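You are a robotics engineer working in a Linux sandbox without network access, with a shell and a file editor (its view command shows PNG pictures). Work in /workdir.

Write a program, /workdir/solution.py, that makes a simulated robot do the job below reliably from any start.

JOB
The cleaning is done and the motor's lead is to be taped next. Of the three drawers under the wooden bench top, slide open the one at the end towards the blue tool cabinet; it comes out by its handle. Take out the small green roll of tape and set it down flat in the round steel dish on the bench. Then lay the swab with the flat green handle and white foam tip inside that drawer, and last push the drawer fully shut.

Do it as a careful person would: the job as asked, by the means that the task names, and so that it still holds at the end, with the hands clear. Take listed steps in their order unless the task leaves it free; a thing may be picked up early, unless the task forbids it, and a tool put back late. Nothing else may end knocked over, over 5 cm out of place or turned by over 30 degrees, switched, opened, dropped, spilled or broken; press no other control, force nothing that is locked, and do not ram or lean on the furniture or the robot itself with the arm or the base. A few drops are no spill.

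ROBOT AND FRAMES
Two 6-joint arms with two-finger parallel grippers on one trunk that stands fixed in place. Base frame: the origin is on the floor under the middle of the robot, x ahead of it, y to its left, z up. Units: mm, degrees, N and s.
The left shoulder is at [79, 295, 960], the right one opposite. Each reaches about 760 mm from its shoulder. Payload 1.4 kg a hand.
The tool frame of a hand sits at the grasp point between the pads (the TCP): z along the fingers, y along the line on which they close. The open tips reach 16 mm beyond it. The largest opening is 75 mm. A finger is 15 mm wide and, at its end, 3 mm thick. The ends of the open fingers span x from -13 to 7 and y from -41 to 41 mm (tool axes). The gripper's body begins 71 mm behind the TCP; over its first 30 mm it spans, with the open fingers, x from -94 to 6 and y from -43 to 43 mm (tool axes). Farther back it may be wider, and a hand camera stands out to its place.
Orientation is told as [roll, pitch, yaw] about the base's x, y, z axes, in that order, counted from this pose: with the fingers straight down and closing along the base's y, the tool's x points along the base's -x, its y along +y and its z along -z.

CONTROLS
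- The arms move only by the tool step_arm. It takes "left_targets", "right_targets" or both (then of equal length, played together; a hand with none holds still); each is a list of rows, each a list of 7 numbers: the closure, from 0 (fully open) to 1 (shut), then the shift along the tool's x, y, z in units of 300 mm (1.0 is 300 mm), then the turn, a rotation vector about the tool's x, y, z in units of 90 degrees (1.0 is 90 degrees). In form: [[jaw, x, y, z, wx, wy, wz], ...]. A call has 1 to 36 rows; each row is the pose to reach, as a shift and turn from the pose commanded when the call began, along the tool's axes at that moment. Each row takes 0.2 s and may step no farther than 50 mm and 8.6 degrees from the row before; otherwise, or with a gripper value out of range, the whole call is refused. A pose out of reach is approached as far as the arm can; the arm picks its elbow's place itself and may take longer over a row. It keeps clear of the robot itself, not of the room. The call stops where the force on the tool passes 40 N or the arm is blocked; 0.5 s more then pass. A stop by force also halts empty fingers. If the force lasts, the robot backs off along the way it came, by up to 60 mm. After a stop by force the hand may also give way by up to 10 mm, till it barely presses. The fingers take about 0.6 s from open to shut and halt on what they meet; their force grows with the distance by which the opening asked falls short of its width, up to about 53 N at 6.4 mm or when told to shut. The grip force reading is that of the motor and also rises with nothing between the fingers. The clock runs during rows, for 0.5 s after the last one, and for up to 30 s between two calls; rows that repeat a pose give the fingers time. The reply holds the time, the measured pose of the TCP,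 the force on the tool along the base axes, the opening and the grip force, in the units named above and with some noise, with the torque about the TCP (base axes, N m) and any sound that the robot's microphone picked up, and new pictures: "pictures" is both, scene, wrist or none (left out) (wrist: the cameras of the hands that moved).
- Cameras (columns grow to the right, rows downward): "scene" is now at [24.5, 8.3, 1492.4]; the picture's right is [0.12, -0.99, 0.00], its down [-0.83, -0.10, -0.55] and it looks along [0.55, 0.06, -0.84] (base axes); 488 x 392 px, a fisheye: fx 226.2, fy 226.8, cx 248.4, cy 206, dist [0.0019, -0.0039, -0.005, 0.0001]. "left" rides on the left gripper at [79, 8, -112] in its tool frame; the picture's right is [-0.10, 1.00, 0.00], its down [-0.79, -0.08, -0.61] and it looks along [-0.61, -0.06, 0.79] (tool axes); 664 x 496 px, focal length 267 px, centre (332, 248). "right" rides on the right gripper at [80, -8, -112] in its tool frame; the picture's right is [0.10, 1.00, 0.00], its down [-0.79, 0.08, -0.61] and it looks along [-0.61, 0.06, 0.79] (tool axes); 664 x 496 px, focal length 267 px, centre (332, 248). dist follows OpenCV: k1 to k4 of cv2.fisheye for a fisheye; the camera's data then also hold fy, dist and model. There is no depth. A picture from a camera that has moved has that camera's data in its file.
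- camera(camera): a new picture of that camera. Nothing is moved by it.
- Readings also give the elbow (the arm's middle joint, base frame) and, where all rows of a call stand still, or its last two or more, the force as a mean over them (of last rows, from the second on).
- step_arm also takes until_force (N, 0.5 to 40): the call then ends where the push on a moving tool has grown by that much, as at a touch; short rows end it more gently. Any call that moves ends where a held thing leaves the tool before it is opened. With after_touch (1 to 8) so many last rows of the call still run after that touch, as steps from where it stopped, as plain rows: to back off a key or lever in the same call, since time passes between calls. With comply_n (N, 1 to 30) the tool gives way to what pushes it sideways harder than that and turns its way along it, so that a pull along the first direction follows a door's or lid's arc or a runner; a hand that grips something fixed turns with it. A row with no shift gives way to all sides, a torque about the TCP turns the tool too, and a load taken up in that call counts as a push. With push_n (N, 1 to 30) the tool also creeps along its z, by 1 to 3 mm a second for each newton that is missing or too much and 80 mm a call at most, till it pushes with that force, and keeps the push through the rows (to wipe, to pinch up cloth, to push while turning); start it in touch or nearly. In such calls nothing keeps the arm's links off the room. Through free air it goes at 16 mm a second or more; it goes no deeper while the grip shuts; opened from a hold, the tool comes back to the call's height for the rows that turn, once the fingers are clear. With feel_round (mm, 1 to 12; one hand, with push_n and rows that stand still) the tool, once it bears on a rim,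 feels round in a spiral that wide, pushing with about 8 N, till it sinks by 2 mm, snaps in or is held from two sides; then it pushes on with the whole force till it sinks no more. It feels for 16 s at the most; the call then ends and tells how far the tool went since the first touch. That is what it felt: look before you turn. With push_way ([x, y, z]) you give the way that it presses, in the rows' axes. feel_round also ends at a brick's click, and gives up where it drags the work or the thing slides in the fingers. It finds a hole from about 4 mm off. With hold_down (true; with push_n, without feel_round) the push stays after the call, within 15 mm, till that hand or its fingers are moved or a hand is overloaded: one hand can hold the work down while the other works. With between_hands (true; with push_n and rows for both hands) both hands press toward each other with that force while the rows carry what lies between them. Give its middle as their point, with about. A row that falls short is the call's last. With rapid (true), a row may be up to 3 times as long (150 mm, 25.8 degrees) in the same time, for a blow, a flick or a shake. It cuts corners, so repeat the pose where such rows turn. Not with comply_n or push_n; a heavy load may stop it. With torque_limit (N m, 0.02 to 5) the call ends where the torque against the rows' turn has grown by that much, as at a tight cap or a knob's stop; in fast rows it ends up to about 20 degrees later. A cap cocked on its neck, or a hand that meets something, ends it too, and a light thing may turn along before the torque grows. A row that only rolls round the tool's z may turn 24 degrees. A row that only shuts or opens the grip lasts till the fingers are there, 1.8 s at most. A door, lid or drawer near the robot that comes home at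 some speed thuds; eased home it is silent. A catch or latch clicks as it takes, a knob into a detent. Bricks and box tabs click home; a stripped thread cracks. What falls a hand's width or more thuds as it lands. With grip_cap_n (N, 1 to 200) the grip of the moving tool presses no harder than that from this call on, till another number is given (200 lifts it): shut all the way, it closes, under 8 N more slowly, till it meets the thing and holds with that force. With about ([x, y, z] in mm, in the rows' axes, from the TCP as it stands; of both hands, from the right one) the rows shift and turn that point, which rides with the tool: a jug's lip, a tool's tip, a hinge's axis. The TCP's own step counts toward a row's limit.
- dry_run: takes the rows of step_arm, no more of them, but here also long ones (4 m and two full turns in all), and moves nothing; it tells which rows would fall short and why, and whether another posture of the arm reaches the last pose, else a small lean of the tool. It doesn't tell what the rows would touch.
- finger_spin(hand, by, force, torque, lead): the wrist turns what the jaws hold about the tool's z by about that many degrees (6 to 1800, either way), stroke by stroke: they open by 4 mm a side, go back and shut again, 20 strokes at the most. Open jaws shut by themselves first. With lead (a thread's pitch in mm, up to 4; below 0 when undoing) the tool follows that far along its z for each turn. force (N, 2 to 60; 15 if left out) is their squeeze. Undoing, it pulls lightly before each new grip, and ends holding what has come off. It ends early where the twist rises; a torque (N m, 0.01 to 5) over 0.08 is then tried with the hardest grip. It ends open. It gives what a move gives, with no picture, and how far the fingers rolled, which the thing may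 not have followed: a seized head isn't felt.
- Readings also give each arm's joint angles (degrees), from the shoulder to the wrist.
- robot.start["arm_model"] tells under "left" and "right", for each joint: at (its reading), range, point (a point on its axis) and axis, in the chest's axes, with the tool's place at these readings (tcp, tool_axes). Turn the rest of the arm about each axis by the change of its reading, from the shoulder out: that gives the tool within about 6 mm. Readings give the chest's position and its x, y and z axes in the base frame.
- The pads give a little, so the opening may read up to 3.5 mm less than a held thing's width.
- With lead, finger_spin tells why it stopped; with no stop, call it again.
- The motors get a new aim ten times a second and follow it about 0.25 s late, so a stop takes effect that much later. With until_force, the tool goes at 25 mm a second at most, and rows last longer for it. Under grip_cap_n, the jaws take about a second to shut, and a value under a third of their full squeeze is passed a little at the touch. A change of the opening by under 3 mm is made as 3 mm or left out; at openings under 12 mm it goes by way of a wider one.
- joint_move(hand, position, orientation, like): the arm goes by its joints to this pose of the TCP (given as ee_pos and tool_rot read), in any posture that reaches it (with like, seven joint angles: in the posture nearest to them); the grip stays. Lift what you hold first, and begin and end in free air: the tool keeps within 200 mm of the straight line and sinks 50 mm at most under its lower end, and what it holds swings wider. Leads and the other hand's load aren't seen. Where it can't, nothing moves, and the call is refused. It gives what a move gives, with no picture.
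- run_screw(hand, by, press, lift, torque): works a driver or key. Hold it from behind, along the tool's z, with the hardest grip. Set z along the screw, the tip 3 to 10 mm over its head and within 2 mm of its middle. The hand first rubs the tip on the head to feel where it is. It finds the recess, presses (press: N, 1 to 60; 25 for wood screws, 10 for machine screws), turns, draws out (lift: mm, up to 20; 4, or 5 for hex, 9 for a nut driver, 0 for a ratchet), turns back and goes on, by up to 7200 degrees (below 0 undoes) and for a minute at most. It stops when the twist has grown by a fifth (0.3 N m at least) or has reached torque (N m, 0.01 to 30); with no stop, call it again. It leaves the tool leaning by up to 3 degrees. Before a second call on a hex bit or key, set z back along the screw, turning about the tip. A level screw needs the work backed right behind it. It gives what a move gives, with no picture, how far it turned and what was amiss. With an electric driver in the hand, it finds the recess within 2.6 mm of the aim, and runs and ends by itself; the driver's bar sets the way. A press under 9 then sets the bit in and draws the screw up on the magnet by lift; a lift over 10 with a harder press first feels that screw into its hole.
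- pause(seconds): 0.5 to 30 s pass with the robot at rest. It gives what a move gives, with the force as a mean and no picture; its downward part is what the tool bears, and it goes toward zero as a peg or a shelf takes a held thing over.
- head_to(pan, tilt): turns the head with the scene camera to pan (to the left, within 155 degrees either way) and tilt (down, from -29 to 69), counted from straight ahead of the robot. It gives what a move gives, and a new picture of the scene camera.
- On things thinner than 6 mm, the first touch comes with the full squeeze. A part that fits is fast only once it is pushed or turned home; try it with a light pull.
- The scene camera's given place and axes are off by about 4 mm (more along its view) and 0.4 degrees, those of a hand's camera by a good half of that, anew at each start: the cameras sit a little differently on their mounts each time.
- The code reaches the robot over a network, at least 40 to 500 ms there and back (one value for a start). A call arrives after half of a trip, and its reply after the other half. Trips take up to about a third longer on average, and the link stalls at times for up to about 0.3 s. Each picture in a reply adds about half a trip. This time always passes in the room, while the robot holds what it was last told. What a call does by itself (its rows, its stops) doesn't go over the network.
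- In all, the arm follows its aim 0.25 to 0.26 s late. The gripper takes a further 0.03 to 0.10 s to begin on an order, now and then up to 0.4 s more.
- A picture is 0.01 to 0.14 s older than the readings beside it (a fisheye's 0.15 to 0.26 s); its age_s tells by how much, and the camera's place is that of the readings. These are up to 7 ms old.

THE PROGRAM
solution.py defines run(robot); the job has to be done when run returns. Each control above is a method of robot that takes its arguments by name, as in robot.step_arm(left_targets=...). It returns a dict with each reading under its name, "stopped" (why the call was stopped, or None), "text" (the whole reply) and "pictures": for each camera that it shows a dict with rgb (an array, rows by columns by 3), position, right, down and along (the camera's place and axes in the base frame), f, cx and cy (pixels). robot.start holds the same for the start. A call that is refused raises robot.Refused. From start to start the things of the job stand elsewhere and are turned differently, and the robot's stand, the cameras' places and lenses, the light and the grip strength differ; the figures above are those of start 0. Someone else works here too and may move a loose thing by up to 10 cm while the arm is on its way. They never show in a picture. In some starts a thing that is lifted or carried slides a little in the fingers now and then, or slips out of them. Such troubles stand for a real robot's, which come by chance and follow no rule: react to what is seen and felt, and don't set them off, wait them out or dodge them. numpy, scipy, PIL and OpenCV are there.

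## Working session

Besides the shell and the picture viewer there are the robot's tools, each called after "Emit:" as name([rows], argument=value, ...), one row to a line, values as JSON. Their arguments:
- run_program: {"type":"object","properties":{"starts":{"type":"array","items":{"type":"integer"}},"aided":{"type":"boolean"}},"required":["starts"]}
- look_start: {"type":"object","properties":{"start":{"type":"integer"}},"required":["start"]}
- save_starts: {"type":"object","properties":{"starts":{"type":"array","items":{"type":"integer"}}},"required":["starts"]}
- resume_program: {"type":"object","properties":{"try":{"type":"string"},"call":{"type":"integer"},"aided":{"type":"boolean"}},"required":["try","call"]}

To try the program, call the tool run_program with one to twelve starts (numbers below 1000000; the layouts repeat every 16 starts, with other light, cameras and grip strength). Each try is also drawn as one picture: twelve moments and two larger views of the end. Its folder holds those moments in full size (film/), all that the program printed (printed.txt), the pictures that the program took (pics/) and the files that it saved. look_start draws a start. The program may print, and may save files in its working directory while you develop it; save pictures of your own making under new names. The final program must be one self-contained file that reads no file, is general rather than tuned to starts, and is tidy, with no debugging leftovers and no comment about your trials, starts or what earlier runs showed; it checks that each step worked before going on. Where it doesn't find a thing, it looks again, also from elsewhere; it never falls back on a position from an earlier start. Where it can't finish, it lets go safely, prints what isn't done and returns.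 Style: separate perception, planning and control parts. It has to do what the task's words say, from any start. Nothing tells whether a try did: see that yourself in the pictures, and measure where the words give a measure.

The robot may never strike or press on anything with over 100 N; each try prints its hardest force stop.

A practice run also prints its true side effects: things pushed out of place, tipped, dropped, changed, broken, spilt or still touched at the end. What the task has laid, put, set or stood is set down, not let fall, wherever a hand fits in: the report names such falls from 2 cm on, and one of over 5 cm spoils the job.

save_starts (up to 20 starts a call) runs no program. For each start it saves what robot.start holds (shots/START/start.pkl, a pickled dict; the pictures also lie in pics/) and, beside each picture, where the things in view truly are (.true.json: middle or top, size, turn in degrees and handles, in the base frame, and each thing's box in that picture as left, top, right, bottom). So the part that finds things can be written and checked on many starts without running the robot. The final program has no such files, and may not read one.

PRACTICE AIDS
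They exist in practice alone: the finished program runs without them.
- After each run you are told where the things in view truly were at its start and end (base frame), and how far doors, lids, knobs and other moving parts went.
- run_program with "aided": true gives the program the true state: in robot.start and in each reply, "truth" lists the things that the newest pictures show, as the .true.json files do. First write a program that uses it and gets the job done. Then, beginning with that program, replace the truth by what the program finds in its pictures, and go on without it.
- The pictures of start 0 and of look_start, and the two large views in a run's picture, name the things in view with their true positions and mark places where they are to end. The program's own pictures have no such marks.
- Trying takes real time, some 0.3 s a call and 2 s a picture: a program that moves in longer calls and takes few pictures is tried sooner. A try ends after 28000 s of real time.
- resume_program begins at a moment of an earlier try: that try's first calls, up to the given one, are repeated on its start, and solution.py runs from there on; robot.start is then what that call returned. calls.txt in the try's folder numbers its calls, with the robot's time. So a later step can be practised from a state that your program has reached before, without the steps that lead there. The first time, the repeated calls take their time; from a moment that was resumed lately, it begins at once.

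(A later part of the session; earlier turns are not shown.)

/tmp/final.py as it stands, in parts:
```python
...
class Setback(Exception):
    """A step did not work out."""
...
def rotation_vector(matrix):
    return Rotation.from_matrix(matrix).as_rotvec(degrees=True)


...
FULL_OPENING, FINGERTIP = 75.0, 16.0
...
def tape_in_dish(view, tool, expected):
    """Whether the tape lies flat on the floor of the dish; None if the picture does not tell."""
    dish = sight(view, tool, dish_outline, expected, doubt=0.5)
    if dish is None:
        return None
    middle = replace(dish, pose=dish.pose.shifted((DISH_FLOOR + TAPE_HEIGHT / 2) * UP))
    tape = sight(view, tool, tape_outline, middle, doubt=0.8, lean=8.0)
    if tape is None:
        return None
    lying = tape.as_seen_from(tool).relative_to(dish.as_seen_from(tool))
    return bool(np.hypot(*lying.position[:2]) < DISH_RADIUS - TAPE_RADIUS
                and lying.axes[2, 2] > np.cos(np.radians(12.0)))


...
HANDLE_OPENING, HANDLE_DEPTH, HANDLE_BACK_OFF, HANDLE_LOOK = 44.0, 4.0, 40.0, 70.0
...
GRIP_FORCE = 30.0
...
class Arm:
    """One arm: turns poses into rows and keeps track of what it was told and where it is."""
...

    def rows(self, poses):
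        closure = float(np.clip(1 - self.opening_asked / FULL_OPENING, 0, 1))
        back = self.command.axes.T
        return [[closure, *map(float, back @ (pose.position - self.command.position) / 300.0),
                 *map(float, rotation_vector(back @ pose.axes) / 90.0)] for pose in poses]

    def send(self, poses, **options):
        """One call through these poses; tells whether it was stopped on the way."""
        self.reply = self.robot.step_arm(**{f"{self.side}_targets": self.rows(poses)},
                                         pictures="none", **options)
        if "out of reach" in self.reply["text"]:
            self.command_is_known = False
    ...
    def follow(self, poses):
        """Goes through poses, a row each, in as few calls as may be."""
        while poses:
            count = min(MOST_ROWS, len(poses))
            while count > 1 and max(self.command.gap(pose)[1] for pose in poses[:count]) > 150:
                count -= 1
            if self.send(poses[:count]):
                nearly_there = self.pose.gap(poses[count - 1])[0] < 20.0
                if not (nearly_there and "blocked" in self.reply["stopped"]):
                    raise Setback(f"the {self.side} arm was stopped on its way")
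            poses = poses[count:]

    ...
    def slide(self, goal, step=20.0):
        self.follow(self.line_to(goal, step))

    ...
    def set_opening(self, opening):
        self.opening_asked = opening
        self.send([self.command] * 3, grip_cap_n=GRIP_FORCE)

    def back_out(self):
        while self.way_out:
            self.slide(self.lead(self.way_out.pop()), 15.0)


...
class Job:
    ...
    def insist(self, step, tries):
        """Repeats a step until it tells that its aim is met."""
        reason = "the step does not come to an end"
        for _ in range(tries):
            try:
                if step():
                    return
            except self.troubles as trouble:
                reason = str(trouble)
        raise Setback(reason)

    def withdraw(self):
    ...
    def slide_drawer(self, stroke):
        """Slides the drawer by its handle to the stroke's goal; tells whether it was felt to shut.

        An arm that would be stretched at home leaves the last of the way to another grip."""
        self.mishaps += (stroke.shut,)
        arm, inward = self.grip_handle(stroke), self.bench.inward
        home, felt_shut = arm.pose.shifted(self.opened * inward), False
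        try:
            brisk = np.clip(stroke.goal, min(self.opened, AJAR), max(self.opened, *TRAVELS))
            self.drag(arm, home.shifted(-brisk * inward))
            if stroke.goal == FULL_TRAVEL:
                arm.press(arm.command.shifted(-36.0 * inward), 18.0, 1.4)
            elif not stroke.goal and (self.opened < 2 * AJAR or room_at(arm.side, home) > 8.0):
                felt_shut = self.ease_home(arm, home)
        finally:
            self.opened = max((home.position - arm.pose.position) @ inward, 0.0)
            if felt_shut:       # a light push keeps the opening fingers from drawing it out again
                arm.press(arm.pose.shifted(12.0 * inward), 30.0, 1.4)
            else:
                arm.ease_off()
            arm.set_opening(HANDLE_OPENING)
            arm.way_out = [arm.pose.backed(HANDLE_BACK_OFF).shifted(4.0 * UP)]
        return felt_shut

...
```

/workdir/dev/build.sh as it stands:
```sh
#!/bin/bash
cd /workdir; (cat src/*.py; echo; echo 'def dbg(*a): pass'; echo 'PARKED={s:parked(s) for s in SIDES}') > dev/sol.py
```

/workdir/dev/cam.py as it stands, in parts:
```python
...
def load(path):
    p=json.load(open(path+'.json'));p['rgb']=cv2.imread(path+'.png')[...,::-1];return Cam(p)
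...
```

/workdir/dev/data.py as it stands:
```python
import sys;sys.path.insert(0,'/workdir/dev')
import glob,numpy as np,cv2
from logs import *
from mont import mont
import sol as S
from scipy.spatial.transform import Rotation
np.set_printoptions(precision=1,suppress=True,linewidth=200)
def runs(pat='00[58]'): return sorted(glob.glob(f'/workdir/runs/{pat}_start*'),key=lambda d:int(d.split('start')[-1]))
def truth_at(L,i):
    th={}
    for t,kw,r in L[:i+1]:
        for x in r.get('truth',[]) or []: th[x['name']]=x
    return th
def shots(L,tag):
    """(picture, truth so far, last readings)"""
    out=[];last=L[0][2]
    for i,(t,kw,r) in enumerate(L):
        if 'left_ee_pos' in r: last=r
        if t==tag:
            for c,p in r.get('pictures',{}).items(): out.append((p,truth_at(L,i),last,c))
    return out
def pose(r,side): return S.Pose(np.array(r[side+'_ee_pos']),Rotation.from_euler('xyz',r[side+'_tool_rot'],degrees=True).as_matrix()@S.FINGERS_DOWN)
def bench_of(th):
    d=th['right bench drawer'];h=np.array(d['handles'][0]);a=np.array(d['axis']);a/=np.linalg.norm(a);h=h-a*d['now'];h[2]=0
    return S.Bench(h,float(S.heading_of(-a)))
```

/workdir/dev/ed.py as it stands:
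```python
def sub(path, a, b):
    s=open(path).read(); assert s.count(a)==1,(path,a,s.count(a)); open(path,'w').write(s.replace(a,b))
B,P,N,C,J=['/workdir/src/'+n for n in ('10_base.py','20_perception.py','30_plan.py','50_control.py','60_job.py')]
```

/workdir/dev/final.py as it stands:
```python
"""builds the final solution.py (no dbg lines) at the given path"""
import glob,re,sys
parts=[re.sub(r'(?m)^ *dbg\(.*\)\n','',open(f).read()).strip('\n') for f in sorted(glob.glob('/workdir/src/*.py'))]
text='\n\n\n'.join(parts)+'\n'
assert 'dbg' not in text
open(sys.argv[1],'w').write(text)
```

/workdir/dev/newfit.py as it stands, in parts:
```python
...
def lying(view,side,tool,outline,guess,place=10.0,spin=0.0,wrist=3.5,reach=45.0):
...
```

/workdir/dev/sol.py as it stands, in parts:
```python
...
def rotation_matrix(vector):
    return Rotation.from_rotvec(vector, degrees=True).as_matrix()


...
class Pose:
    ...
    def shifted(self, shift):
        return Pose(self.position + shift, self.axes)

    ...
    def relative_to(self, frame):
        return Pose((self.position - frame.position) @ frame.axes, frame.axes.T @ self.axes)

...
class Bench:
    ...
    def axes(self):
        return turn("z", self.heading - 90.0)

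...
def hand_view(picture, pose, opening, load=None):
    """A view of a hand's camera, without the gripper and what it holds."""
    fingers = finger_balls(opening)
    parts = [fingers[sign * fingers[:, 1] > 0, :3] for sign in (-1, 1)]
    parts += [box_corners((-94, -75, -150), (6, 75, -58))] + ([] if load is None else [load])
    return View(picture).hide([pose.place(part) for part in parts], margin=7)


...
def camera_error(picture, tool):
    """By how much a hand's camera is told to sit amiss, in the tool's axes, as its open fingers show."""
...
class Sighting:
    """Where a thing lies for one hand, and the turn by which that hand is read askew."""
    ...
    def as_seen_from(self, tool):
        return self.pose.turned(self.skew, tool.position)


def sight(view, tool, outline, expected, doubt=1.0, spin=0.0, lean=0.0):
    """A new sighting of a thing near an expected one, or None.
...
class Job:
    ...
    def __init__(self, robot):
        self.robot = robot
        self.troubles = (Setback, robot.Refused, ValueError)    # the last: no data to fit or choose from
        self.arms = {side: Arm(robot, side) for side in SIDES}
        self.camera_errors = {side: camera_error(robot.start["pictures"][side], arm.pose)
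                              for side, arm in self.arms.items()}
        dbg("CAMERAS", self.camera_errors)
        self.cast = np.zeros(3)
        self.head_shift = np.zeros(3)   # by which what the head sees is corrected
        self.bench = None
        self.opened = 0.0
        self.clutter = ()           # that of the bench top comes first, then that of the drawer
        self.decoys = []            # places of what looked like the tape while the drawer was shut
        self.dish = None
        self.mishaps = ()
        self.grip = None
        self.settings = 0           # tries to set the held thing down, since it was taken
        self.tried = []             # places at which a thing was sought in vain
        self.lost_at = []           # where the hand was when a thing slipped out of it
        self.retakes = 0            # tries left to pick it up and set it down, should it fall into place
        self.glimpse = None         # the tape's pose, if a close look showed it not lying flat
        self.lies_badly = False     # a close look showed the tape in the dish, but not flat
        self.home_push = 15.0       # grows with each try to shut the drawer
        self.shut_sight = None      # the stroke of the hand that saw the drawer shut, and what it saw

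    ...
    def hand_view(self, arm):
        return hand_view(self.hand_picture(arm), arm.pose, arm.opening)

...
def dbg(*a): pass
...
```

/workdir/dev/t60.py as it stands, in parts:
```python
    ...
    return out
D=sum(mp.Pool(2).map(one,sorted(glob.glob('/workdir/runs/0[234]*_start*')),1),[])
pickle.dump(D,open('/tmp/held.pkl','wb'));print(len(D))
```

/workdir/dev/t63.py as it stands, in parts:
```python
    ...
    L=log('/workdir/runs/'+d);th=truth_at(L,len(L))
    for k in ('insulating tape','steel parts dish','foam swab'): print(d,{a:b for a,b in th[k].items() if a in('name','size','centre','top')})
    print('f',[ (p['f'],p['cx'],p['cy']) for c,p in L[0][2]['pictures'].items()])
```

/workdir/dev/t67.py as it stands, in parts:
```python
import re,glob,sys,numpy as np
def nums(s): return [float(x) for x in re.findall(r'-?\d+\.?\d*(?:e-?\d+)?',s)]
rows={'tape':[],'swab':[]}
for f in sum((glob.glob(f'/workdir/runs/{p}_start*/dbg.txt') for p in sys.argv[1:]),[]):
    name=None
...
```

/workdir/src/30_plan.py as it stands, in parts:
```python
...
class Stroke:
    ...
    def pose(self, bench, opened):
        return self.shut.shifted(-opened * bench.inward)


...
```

View /workdir/v.png

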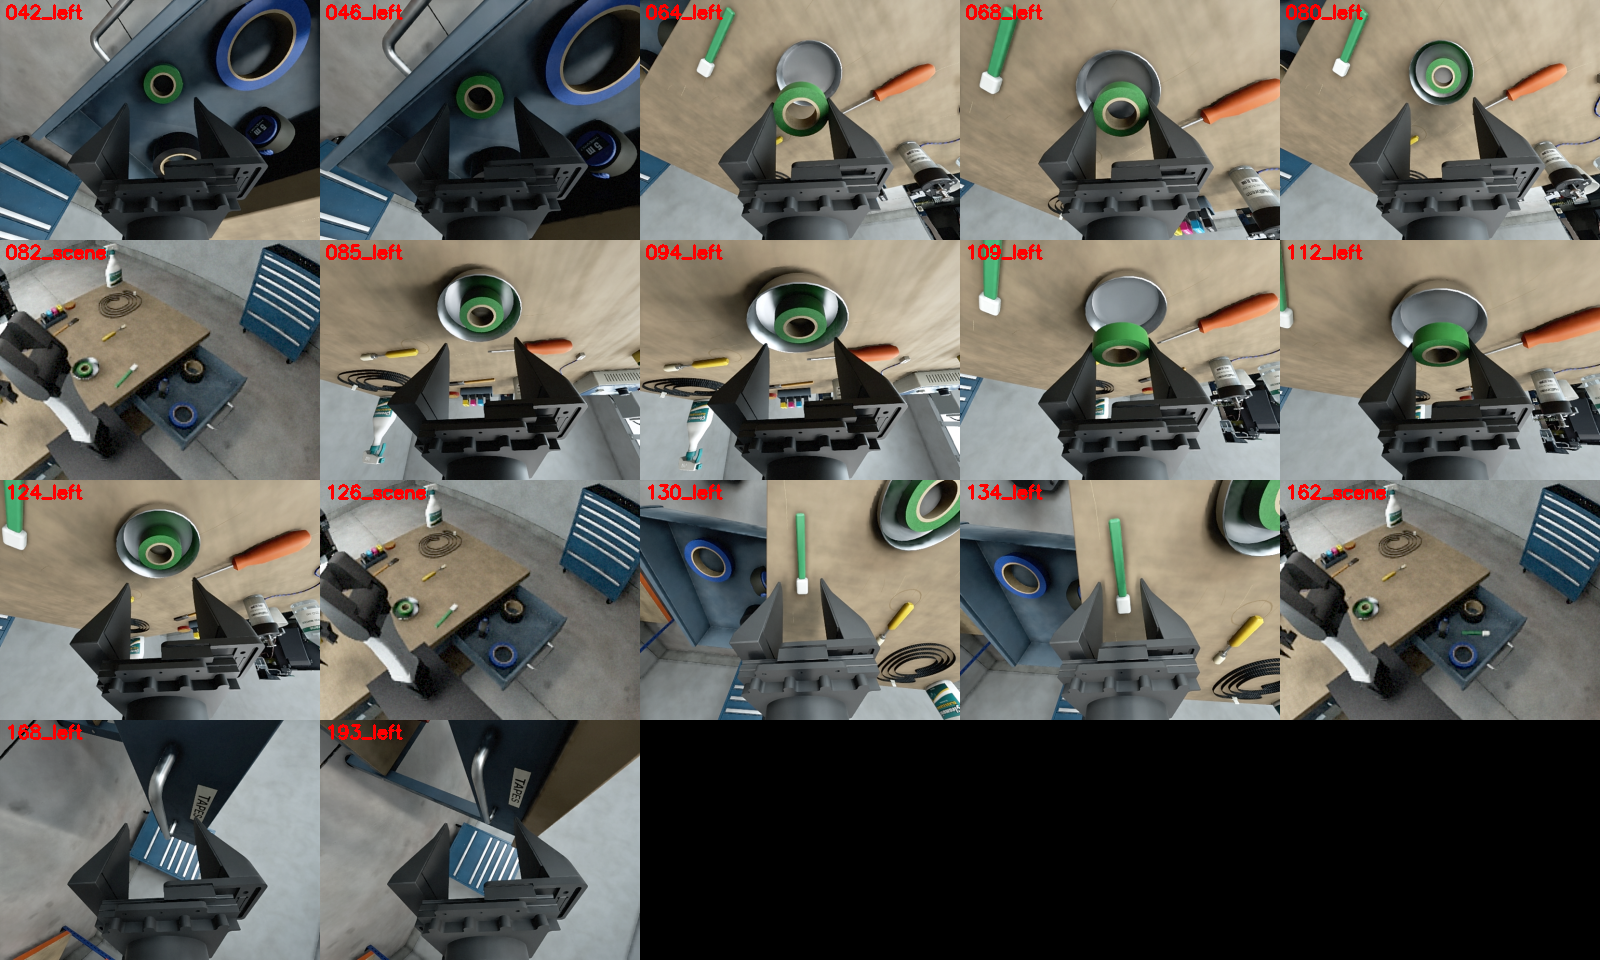

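View /workdir/v2.png

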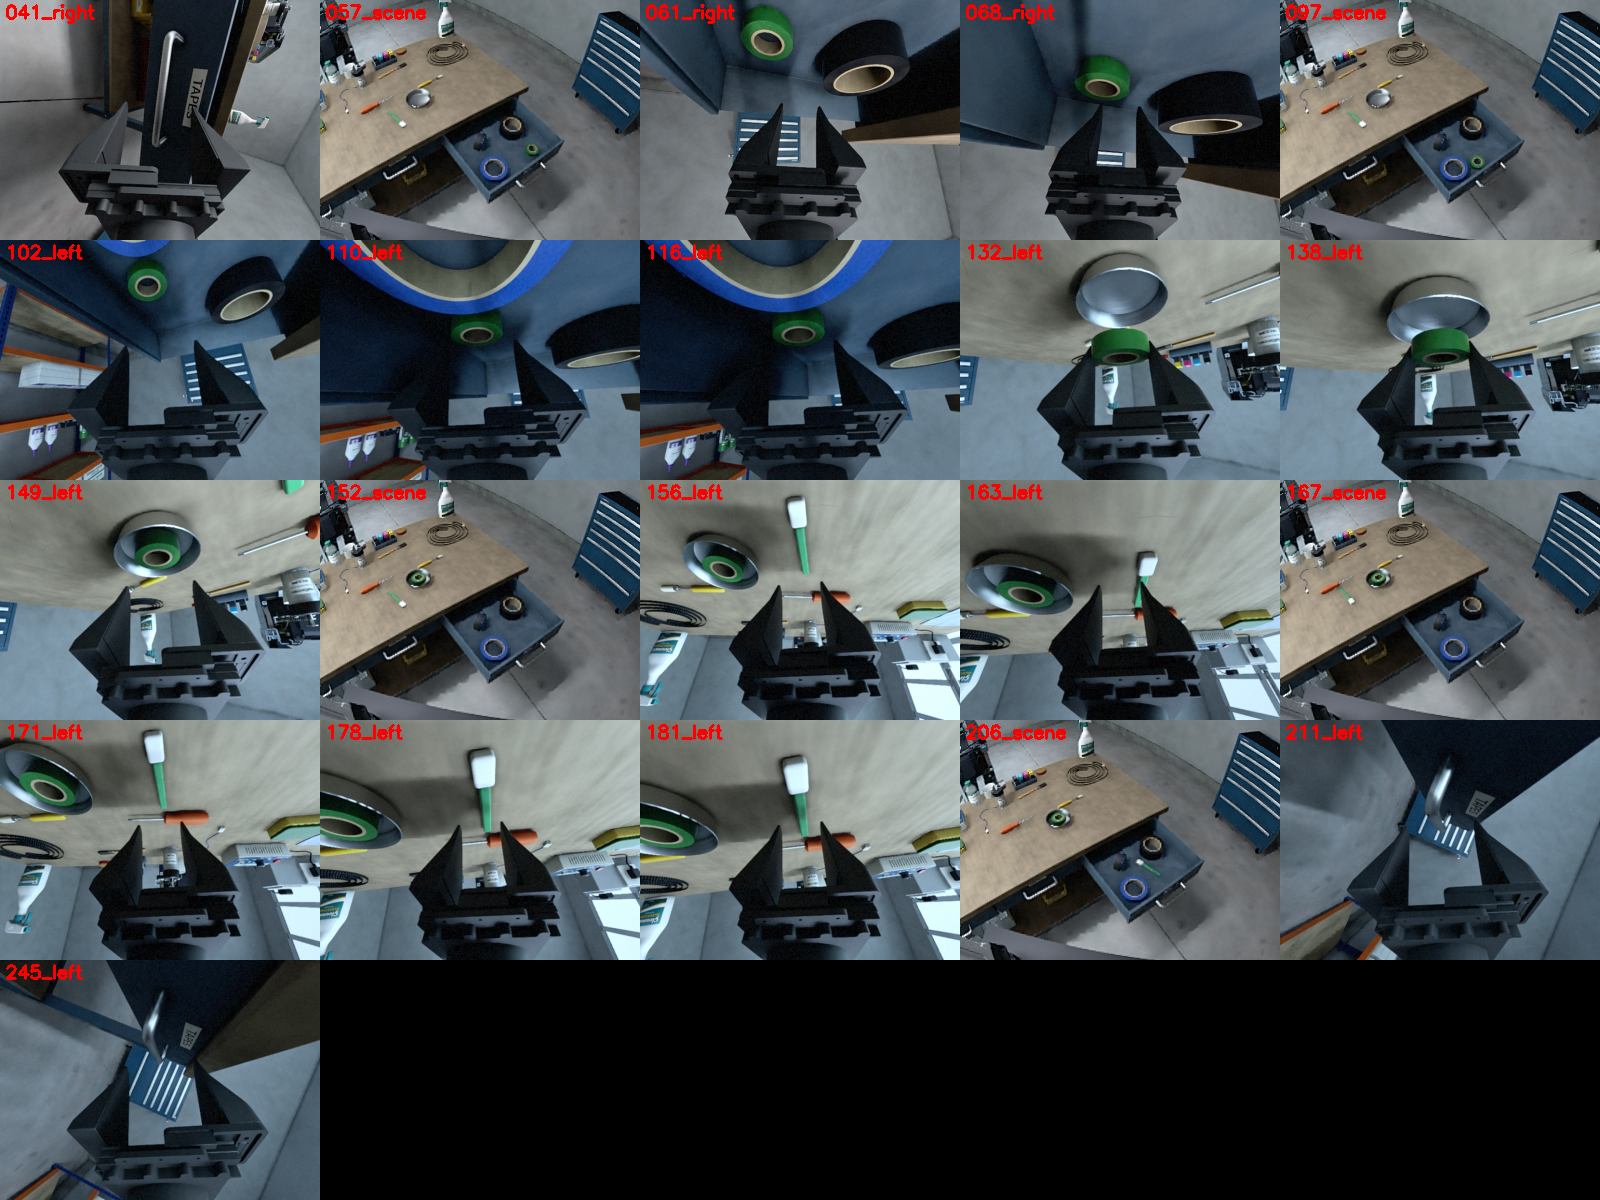

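View /workdir/m0.png

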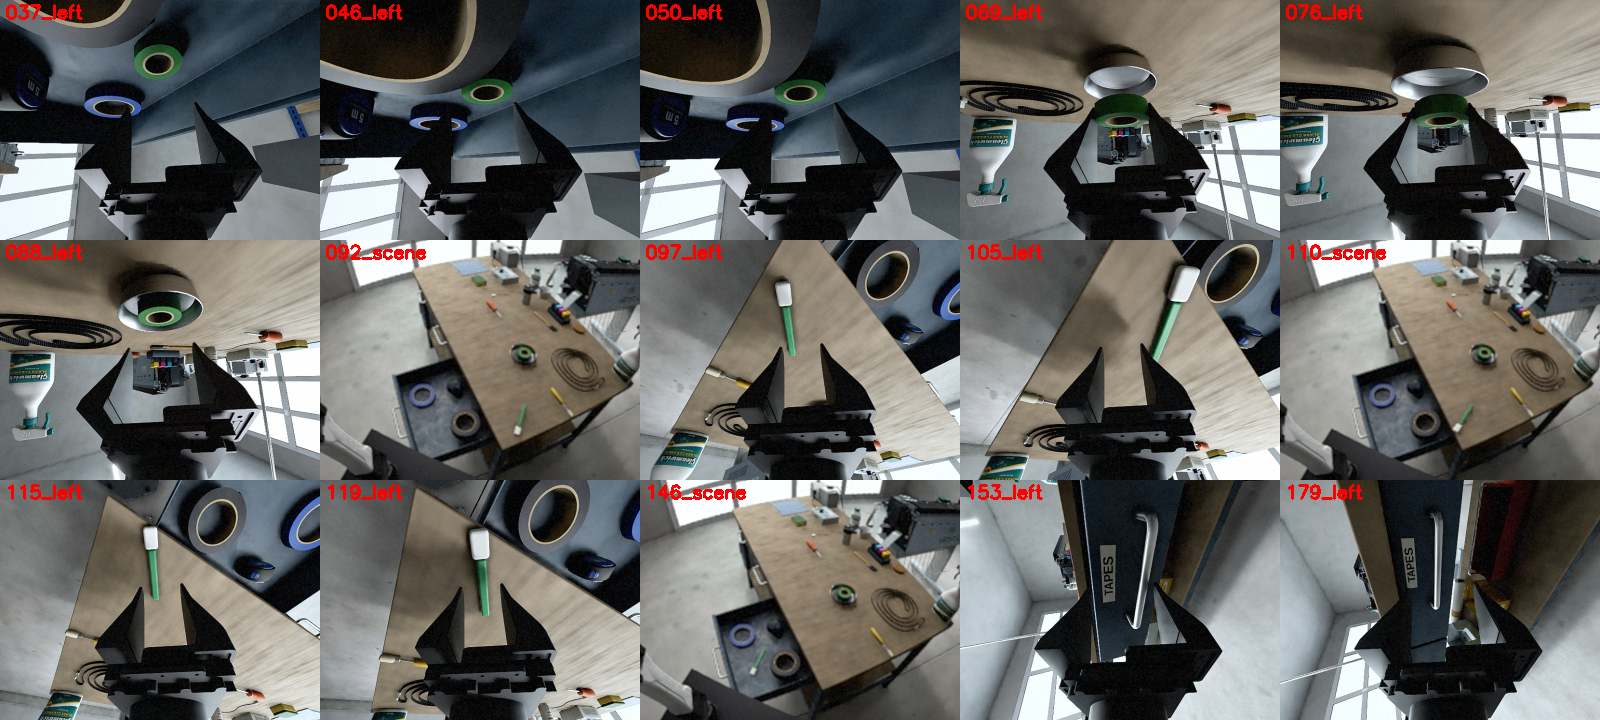

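```bash
cd /workdir/dev; cat replay.py; grep -l tape_in_dish *.py; cat t56.py | head -30; cat ../runs/042_start278/pics/080_left.json; cat ../runs/042_start278/pics/000_left.json
```

```text
"""rebuild the Job's state from a logged run: replay(run, n) -> job after locate on head picture n"""
from data import *
import re
class Fake:
    Refused=RuntimeError
    def __init__(s,L): s.start=L[0][2]
def postures_at(L,n):
    r=[r for t,kw,r in L if kw.get('n')==n][0]
    out={}
    for sd in S.SIDES:
        a=S.Arm(Fake(L),sd);a.reply=r;out[sd]=a.posture
    return r,out
def heads(L): return [kw['n'] for t,kw,r in L if t=='head_to']
def survey(L):
    ns=heads(L)[:3];pics=[postures_at(L,n)[0]['pictures']['scene'] for n in ns];cast=S.colour_cast(pics)
    views=[S.scene_view(p,cast,postures_at(L,n)[1]) for p,n in zip(pics,ns)]
    b=S.find_bench(views);b=S.sharpen_bench(views,S.bench_towards(b,S.find_cabinet(views,b)));return cast,b
def believed_opened(L,b):
    calls=[(kw,r) for t,kw,r in L if t=='step_arm']
    i=[k for k,(kw,r) in enumerate(calls) if 'grip_cap_n' in kw][:2]
    sd='left' if 'left_targets' in calls[i[0]][0] else 'right'
    j=i[1]-2
    return (np.array(calls[i[0]][1][sd+'_ee_pos'])-calls[j][1][sd+'_ee_pos'])@b.inward,sd
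def view(L,n,cast):
    r,q=postures_at(L,n);return S.scene_view(r['pictures']['scene'],cast,q)
def world(L,n,cast,b,opened,thing):
    v=view(L,n,cast);dish=S.find_dish([v],b).position
    pose=S.find_thing(thing,v,b,opened,[dish] if thing is S.SWAB else [])
    pose=[p for p in pose if thing is S.SWAB or p.position[2]<760 or b.to_bench(p.position)[0]>-600][0]
    patches=(S.bench_clutter([v],b).without([dish],S.DISH_RADIUS+36.),*S.drawer_clutter([v],b,opened))
    cl=tuple(p.without(pose.place(thing.balls[:,:3]),26.) for p in patches)
    return S.World(S.PARKED,b,opened,cl,dish),pose
e6.py
e8.py
sol.py
sol_old.py
from replay import *
import time
def hv(L,n):
    i=[k for k,(t,kw,r) in enumerate(L) if kw.get('n',0)>=n and t=='camera'][0]
    sd,pic=list(L[i][2]['pictures'].items())[0]; last=[r for t,kw,r in L[:i+1] if 'left_ee_pos' in r][-1]
    return S.hand_view(pic,pose(last,sd),last[sd+'_opening']),truth_at(L,i),pic,pose(last,sd)
if __name__=='__main__':
  S.dbg=lambda *a:print('    ',*[np.round(x,2) if not isinstance(x,str) else x for x in a[:4]])
  for d,ns in (('038_start19',(33,72,79,93,99,115,151,158,215,222,236,242,262)),('038_start18',(33,55)),('035_start45',(30,61,66,70)),('038_start17',(51,57,64,67,97,104))):
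    L=log('/workdir/runs/'+d)
    for n in ns:
        v,th,_,_=hv(L,n);t0=time.time();p=S.search_tape(v);t=th['insulating tape']
        print(d,n,'%.1fs'%(time.time()-t0),t['centre'],t['tilt'],p and (p.position-t['centre'],round(np.degrees(np.arccos(abs(p.axes[2,2])))),round(float(S.heading_of(p.axes[:,2]*np.sign(p.axes[2,2]))))))
{"position": [143.9, 571.0, 1049.2], "right": [-0.8085, 0.5882, -0.0152], "down": [0.4527, 0.6385, 0.6224], "along": [0.3759, 0.4964, -0.7826], "f": 266.9, "cx": 332.0, "cy": 248.0, "age_s": 0.1}{"position": [76.5, 550.6, 1093.6], "right": [0.0986, 0.9951, 0.0071], "down": [0.7897, -0.0826, 0.6078], "along": [0.6054, -0.0543, -0.7941], "f": 266.9, "cx": 332.0, "cy": 248.0, "age_s": 0.077}
```

```bash
cd /workdir/dev; export OMP_NUM_THREADS=1; cat > t68.py <<'E'
# verdict of tape_in_dish on logged runs: lean and offset as fitted, against the truth
from replay import *
import multiprocessing as mp,pickle,os
def nums(s): return [float(x) for x in re.findall(r'-?\d+\.?\d*(?:e-?\d+)?',s)]
def cases(d):
    try: lines=open(d+'/dbg.txt').read().split('\n');L=log(d)
    except Exception: return []
    out=[];n=0;seen=None;low=None
    for l in lines:
        if l.startswith('#'):
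            n=int(l[1:].split()[0])
            if ' camera ' in l and low and seen:
                i=[k for k,(t,kw,r) in enumerate(L) if kw.get('n',0)==n][0]
                sd,pic=list(L[i][2]['pictures'].items())[0];last=[r for t,kw,r in L[:i+1] if 'left_ee_pos' in r][-1]
                tool=pose(last,sd);err=S.camera_error(L[0][2]['pictures'][sd],pose(L[0][2],sd))
                pic={**pic,'position':np.array(pic['position'])-tool.axes@err};th=truth_at(L,i)
                t=th.get('insulating tape');dd=th.get('steel parts dish')
                out.append(dict(run=d.split('/')[-1],n=n,pic=pic,tool=tool,opening=last[sd+'_opening'],seen=seen,tilt=t and min(t['tilt'],180-t['tilt']),off=t and np.array(t['centre'])-dd['centre']));seen=low=None
            if 'head_to' in l: seen=low=None
        elif l.startswith('DISH') and not l.rstrip().endswith('None'):
            ns=nums(l);seen=S.Sighting(S.Pose(np.array(ns[-6:-3]),np.eye(3)),S.rotation_matrix(ns[-3:]))
        elif l.startswith('LOWERED') and seen: low=True
        elif l.startswith('SETBACK'): seen=low=None
    return out
def judge(x):
    view,tool=S.hand_view(x['pic'],x['tool'],x['opening']),x['tool']
    dish=S.sight(view,tool,S.dish_outline,x['seen'],doubt=0.5)
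    if dish is None: return None
    middle=S.replace(dish,pose=dish.pose.shifted((S.DISH_FLOOR+S.TAPE_HEIGHT/2)*S.UP))
    tape=S.sight(view,tool,S.tape_outline,middle,doubt=0.8,lean=8.0)
    if tape is None: return 'notape'
    ly=tape.as_seen_from(tool).relative_to(dish.as_seen_from(tool))
    return ly.position,np.degrees(np.arccos(ly.axes[2,2])),np.degrees(np.arccos(-tool.axes[2,2]))
if __name__=='__main__':
    if not os.path.exists('/tmp/verd.pkl'):
        pickle.dump(sum(mp.Pool(2).map(cases,sorted(glob.glob('/workdir/runs/0[234]*_start*')),1),[]),open('/tmp/verd.pkl','wb'))
    D=pickle.load(open('/tmp/verd.pkl','rb'));R=mp.Pool(2).map(judge,D,2)
    print(len(D),sum(r is None for r in R),sum(isinstance(r,str) for r in R))
    rows=[(r[1],x['run'],x['n'],r[0],round(r[2]),x['tilt'],x['off']) for x,r in zip(D,R) if isinstance(r,tuple)]
    for r in sorted(rows,key=lambda r:-r[0])[:16]: print(*r)
    print(np.percentile([r[0] for r in rows],[50,75,90,95]),np.percentile([r[3][2] for r in rows],[0,5,50,95,100]))
    print('not flat',[(x['run'],x['tilt'],r) for x,r in zip(D,R) if x['tilt'] and x['tilt']>3])
E
python3 t68.py
```

```text
118 0 0
12.197367090603978 022_start134 58 [-1.7  2.4 15.1] 2 0 [-3.  2.  0.]
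10.191931635539309 038_start22 93 [-0.5  0.5 14.7] 1 0 [0. 0. 0.]
8.837678871030347 041_start22 62 [-1.1  3.1 14.3] 1 0 [-1.  2.  0.]
5.431154429322251 022_start134 97 [-1.1 -1.  11.8] 16 0 [-1. -4.  0.]
3.046235243924009 034_start23 102 [ 1.4 -1.1 14.2] 40 0 [ 0. -3.  0.]
2.7674596346792106 022_start138 57 [-3.9  2.9 15.3] 51 0 [-3.  1.  0.]
2.7207264937214313 024_start138 65 [ 1.3  6.4 15.1] 52 0 [2. 4. 0.]
2.7047065671683703 036_start35 148 [ 0.2  1.6 15.3] 33 0 [0. 1. 0.]
2.697689658409409 031_start243 60 [ 6.8  3.2 16. ] 33 0 [7. 2. 0.]
2.6952086185256685 032_start138 67 [ 0.5  3.6 15.3] 53 0 [2. 2. 0.]
2.6234574872395258 040_start23 180 [ 2.9  1.7 15.8] 40 0 [4. 0. 0.]
2.545839544356927 036_start39 163 [-0.8  0.1 14.1] 40 0 [-2. -1.  0.]
2.4394444130352855 024_start134 70 [ 2.3  8.5 15.6] 33 0 [3. 9. 0.]
2.28210538471301 031_start242 66 [-5.8 -4.3 13.1] 38 0 [-9. -6.  0.]
2.2454428241524207 041_start28 60 [10.7  2.1 15.5] 42 0 [11.  1.  0.]
2.2412407850716365 024_start153 88 [ 4.9  1.5 14.7] 52 0 [5. 1. 0.]
[1.4 1.8 2.5 2.7] [11.8 14.2 15.1 16.  16.5]
not flat []
```

```bash
cd /workdir; cat > solution.py <<'E'
import numpy as np
def run(robot):
    s=robot.start
    print('before',s['left_ee_pos'],s['left_wrist_force'],s['left_opening'],s.get('stopped'))
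    rows=[[float(c),0,0,0,0,0,0] for c in np.linspace(1-14/75,1-44/75,8)]
    rows+=rows[-1:]*2
    r=robot.step_arm(left_targets=rows,pictures="none",grip_cap_n=30.0)
    print('after',r['left_ee_pos'],r['left_wrist_force'],r['left_opening'],r['stopped'])
E
```

```text
(no output)
```

Emit:
resume_program(try="041_start22", call=120)

```text
start 22: the program ran to its end; ended at 304 s after 1 calls; force stops 0; side effects: bench drawer3 is still touched; picture: runs/044_start22/film.png
truly, at the start (base frame, mm): right bench drawer middle [501.0, 610.0, 691.0], slid to 0.0 (shut 0.0, open 330.0); steel parts dish middle [206.0, 627.0, 813.0], turned -12.0 degrees; foam swab middle [307.0, 497.0, 806.0], turned 11.0 degrees; star screwdriver middle [116.0, 735.0, 813.0], turned 90.0 degrees; middle bench drawer middle [80.0, 610.0, 691.0], slid to 0.0 (shut 0.0, open 330.0); felt oiler middle [426.0, 728.0, 807.0], turned 3.0 degrees; carriage motor middle [110.0, 955.0, 859.0], turned 0.0 degrees
truly, at the end (base frame, mm): insulating tape middle [205.0, 629.0, 813.0], turned -102.0 degrees; steel parts dish middle [206.0, 627.0, 813.0], turned -12.0 degrees; foam swab middle [515.0, 604.0, 674.0], turned -60.0 degrees; felt oiler middle [426.0, 728.0, 807.0], turned 3.0 degrees
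truly, parts that move: right bench drawer slides from 0 (shut) to 330 (open) mm: 0 at the start, 0 to 292.5 on the way, -0 at the end; middle bench drawer slides from 0 (shut) to 330 (open) mm: 0 at the start, 0 to 0 on the way, 0 at the end; left bench drawer slides from 0 (shut) to 330 (open) mm: 0 at the start, 0 to 0 on the way, 0 at the end; volts dial turns from 0 (shut) to 240 (open) degrees: 0 at the start, 0 to 0 on the way, 0 at the end
before [501.6, 430.0, 707.9] [-4.0, -8.3, 2.7] 9.8 None
after [501.5, 432.4, 700.7] [-0.1, -2.3, 1.1] 44.0 None
```

Emit:
resume_program(try="043_start294", call=126)

```text
start 294: the program ran to its end; ended at 297 s after 1 calls; force stops 0; side effects: bench drawer3 is still touched; picture: runs/045_start294/film.png
truly, at the start (base frame, mm): right bench drawer middle [501.0, 610.0, 691.0], slid to 0.0 (shut 0.0, open 330.0); steel parts dish middle [206.0, 627.0, 813.0], turned -12.0 degrees; foam swab middle [307.0, 497.0, 806.0], turned 11.0 degrees; star screwdriver middle [116.0, 735.0, 813.0], turned 90.0 degrees; middle bench drawer middle [80.0, 610.0, 691.0], slid to 0.0 (shut 0.0, open 330.0); felt oiler middle [426.0, 728.0, 807.0], turned 3.0 degrees; carriage motor middle [110.0, 955.0, 859.0], turned 0.0 degrees
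truly, at the end (base frame, mm): insulating tape middle [205.0, 633.0, 813.0], turned -116.0 degrees; steel parts dish middle [203.0, 629.0, 813.0], turned -12.0 degrees; foam swab middle [513.0, 613.0, 674.0], turned -61.0 degrees; felt oiler middle [426.0, 728.0, 807.0], turned 3.0 degrees
truly, parts that move: right bench drawer slides from 0 (shut) to 330 (open) mm: 0 at the start, 0 to 292.9 on the way, -0 at the end; middle bench drawer slides from 0 (shut) to 330 (open) mm: 0 at the start, 0 to 0 on the way, 0 at the end; left bench drawer slides from 0 (shut) to 330 (open) mm: 0 at the start, 0 to 0 on the way, 0 at the end; volts dial turns from 0 (shut) to 240 (open) degrees: 0 at the start, 0 to 0 on the way, 0 at the end
before [500.1, 430.5, 707.3] [-3.7, -9.5, 2.6] 9.9 None
after [500.5, 432.5, 700.4] [-0.9, -3.8, 0.6] 43.8 None
```

```bash
cd /workdir; cp /tmp/final_v25.py solution.py; python3 - <<'E'
import sys; sys.path.insert(0,'dev')
from ed import *
sub(P,'''                and lying.axes[2, 2] > np.cos(np.radians(12.0)))''','''                and lying.axes[2, 2] > np.cos(np.radians(17.0)))''')
sub(C,'''    def rows(self, poses):
        closure = float(np.clip(1 - self.opening_asked / FULL_OPENING, 0, 1))
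        back = self.command.axes.T
        return [[closure, *map(float, back @ (pose.position - self.command.position) / 300.0),
                 *map(float, rotation_vector(back @ pose.axes) / 90.0)] for pose in poses]

    def send(self, poses, **options):
        """One call through these poses; tells whether it was stopped on the way."""
        self.reply = self.robot.step_arm(**{f"{self.side}_targets": self.rows(poses)},
                                         pictures="none", **options)
''','''    def row(self, pose, opening):
        relative = pose.relative_to(self.command)
        return np.r_[np.clip(1 - opening / FULL_OPENING, 0, 1), relative.position / 300.0,
                     rotation_vector(relative.axes) / 90.0].tolist()

    def send(self, poses, openings=None, **options):
        """One call through these poses; tells whether it was stopped on the way."""
        rows = list(map(self.row, poses, openings or [self.opening_asked] * len(poses)))
        self.reply = self.robot.step_arm(**{f"{self.side}_targets": rows}, pictures="none", **options)
''')
sub(C,'''                    raise Setback(f"the {self.side} arm was stopped on its way")''','''                    raise Setback(f"the {self.side} arm did not get through [{self.reply['stopped']}]")''')
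sub(C,'''    def back_out(self):''','''    def open_slowly(self, opening):
        """Lets go so that the fingers do not knock against what is next to them."""
        self.opening_asked = opening
        openings = [*np.arange(self.opening + 4.3, opening - 3.0, 4.3), opening, opening, opening]
        self.send([self.command] * len(openings), openings, grip_cap_n=GRIP_FORCE)

    def back_out(self):''')
sub(J,'''            arm.set_opening(HANDLE_OPENING)
            arm.way_out''','''            arm.open_slowly(HANDLE_OPENING)
            arm.way_out''')
sub(J,'''                reason = str(trouble)
''','''                reason = str(trouble)
                print(f"Setback: {reason}.")
''')
E
dev/build.sh; cd dev; python3 final.py /tmp/final_v26.py; python3 lint.py /tmp/final_v26.py; awk 'length>105{print FILENAME": "FNR": "length}' /tmp/final_v26.py; diff /tmp/final_v25.py /tmp/final_v26.py
python3 - <<'E'
import importlib.util,pickle,numpy as np,glob,sys
def load(p,n):
    s=importlib.util.spec_from_file_location(n,p);m=importlib.util.module_from_spec(s);sys.modules[n]=m;s.loader.exec_module(m);return m
A,B=load('/tmp/final_v25.py','a'),load('/tmp/final_v26.py','b')
st=pickle.load(open(sorted(glob.glob('/workdir/shots/*/start.pkl'))[0],'rb'))
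class R:
    start=st;Refused=RuntimeError
    def step_arm(s,**k): s.k=k;return {**st,'text':'','stopped':None,'left_opening':9.8}
out=[]
for M in (A,B):
    r=R();a=M.Arm(r,'left');a.opening_asked=44.
    a.slide(M.Pose(a.pose.position+[30,-20,15],M.rotation_matrix([5,-8,12])@a.pose.axes));out.append(np.array(r.k['left_targets']))
print(np.abs(out[0]-out[1]).max(),type(r.k['left_targets'][0][0]))
a.open_slowly(44.);print(np.round(np.array(r.k['left_targets'])[:,:2].T*75,1),r.k.keys())
E
```

```text
unused run
undefined []
blank runs 0 trailing 0
1070c1070
<                 and lying.axes[2, 2] > np.cos(np.radians(12.0)))
---
>                 and lying.axes[2, 2] > np.cos(np.radians(17.0)))
1884,1888c1884,1887
<     def rows(self, poses):
<         closure = float(np.clip(1 - self.opening_asked / FULL_OPENING, 0, 1))
<         back = self.command.axes.T
<         return [[closure, *map(float, back @ (pose.position - self.command.position) / 300.0),
<                  *map(float, rotation_vector(back @ pose.axes) / 90.0)] for pose in poses]
---
>     def row(self, pose, opening):
>         relative = pose.relative_to(self.command)
>         return np.r_[np.clip(1 - opening / FULL_OPENING, 0, 1), relative.position / 300.0,
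>                      rotation_vector(relative.axes) / 90.0].tolist()
1890c1889
<     def send(self, poses, **options):
---
>     def send(self, poses, openings=None, **options):
1892,1893c1891,1892
<         self.reply = self.robot.step_arm(**{f"{self.side}_targets": self.rows(poses)},
<                                          pictures="none", **options)
---
>         rows = list(map(self.row, poses, openings or [self.opening_asked] * len(poses)))
>         self.reply = self.robot.step_arm(**{f"{self.side}_targets": rows}, pictures="none", **options)
1916c1915
<                     raise Setback(f"the {self.side} arm was stopped on its way")
---
>                     raise Setback(f"the {self.side} arm did not get through [{self.reply['stopped']}]")
2012a2012,2017
>     def open_slowly(self, opening):
>         """Lets go so that the fingers do not knock against what is next to them."""
>         self.opening_asked = opening
>         openings = [*np.arange(self.opening + 4.3, opening - 3.0, 4.3), opening, opening, opening]
>         self.send([self.command] * len(openings), openings, grip_cap_n=GRIP_FORCE)
> 
2104a2110
>                 print(f"Setback: {reason}.")
2252c2258
<             arm.set_opening(HANDLE_OPENING)
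---
>             arm.open_slowly(HANDLE_OPENING)
0.0 <class 'float'>
[[60.9 56.6 52.3 48.  43.7 39.4 35.1 31.  31.  31. ]
 [ 0.   0.   0.   0.   0.   0.   0.   0.   0.   0. ]] dict_keys(['left_targets', 'pictures', 'grip_cap_n'])
```

```bash
cd /workdir; cp /tmp/final_v26.py solution.py; cp -r src /tmp/src_v26; md5sum solution.py
```

```text
5731c8bdc1c32e11612c397055393e9c  solution.py
```

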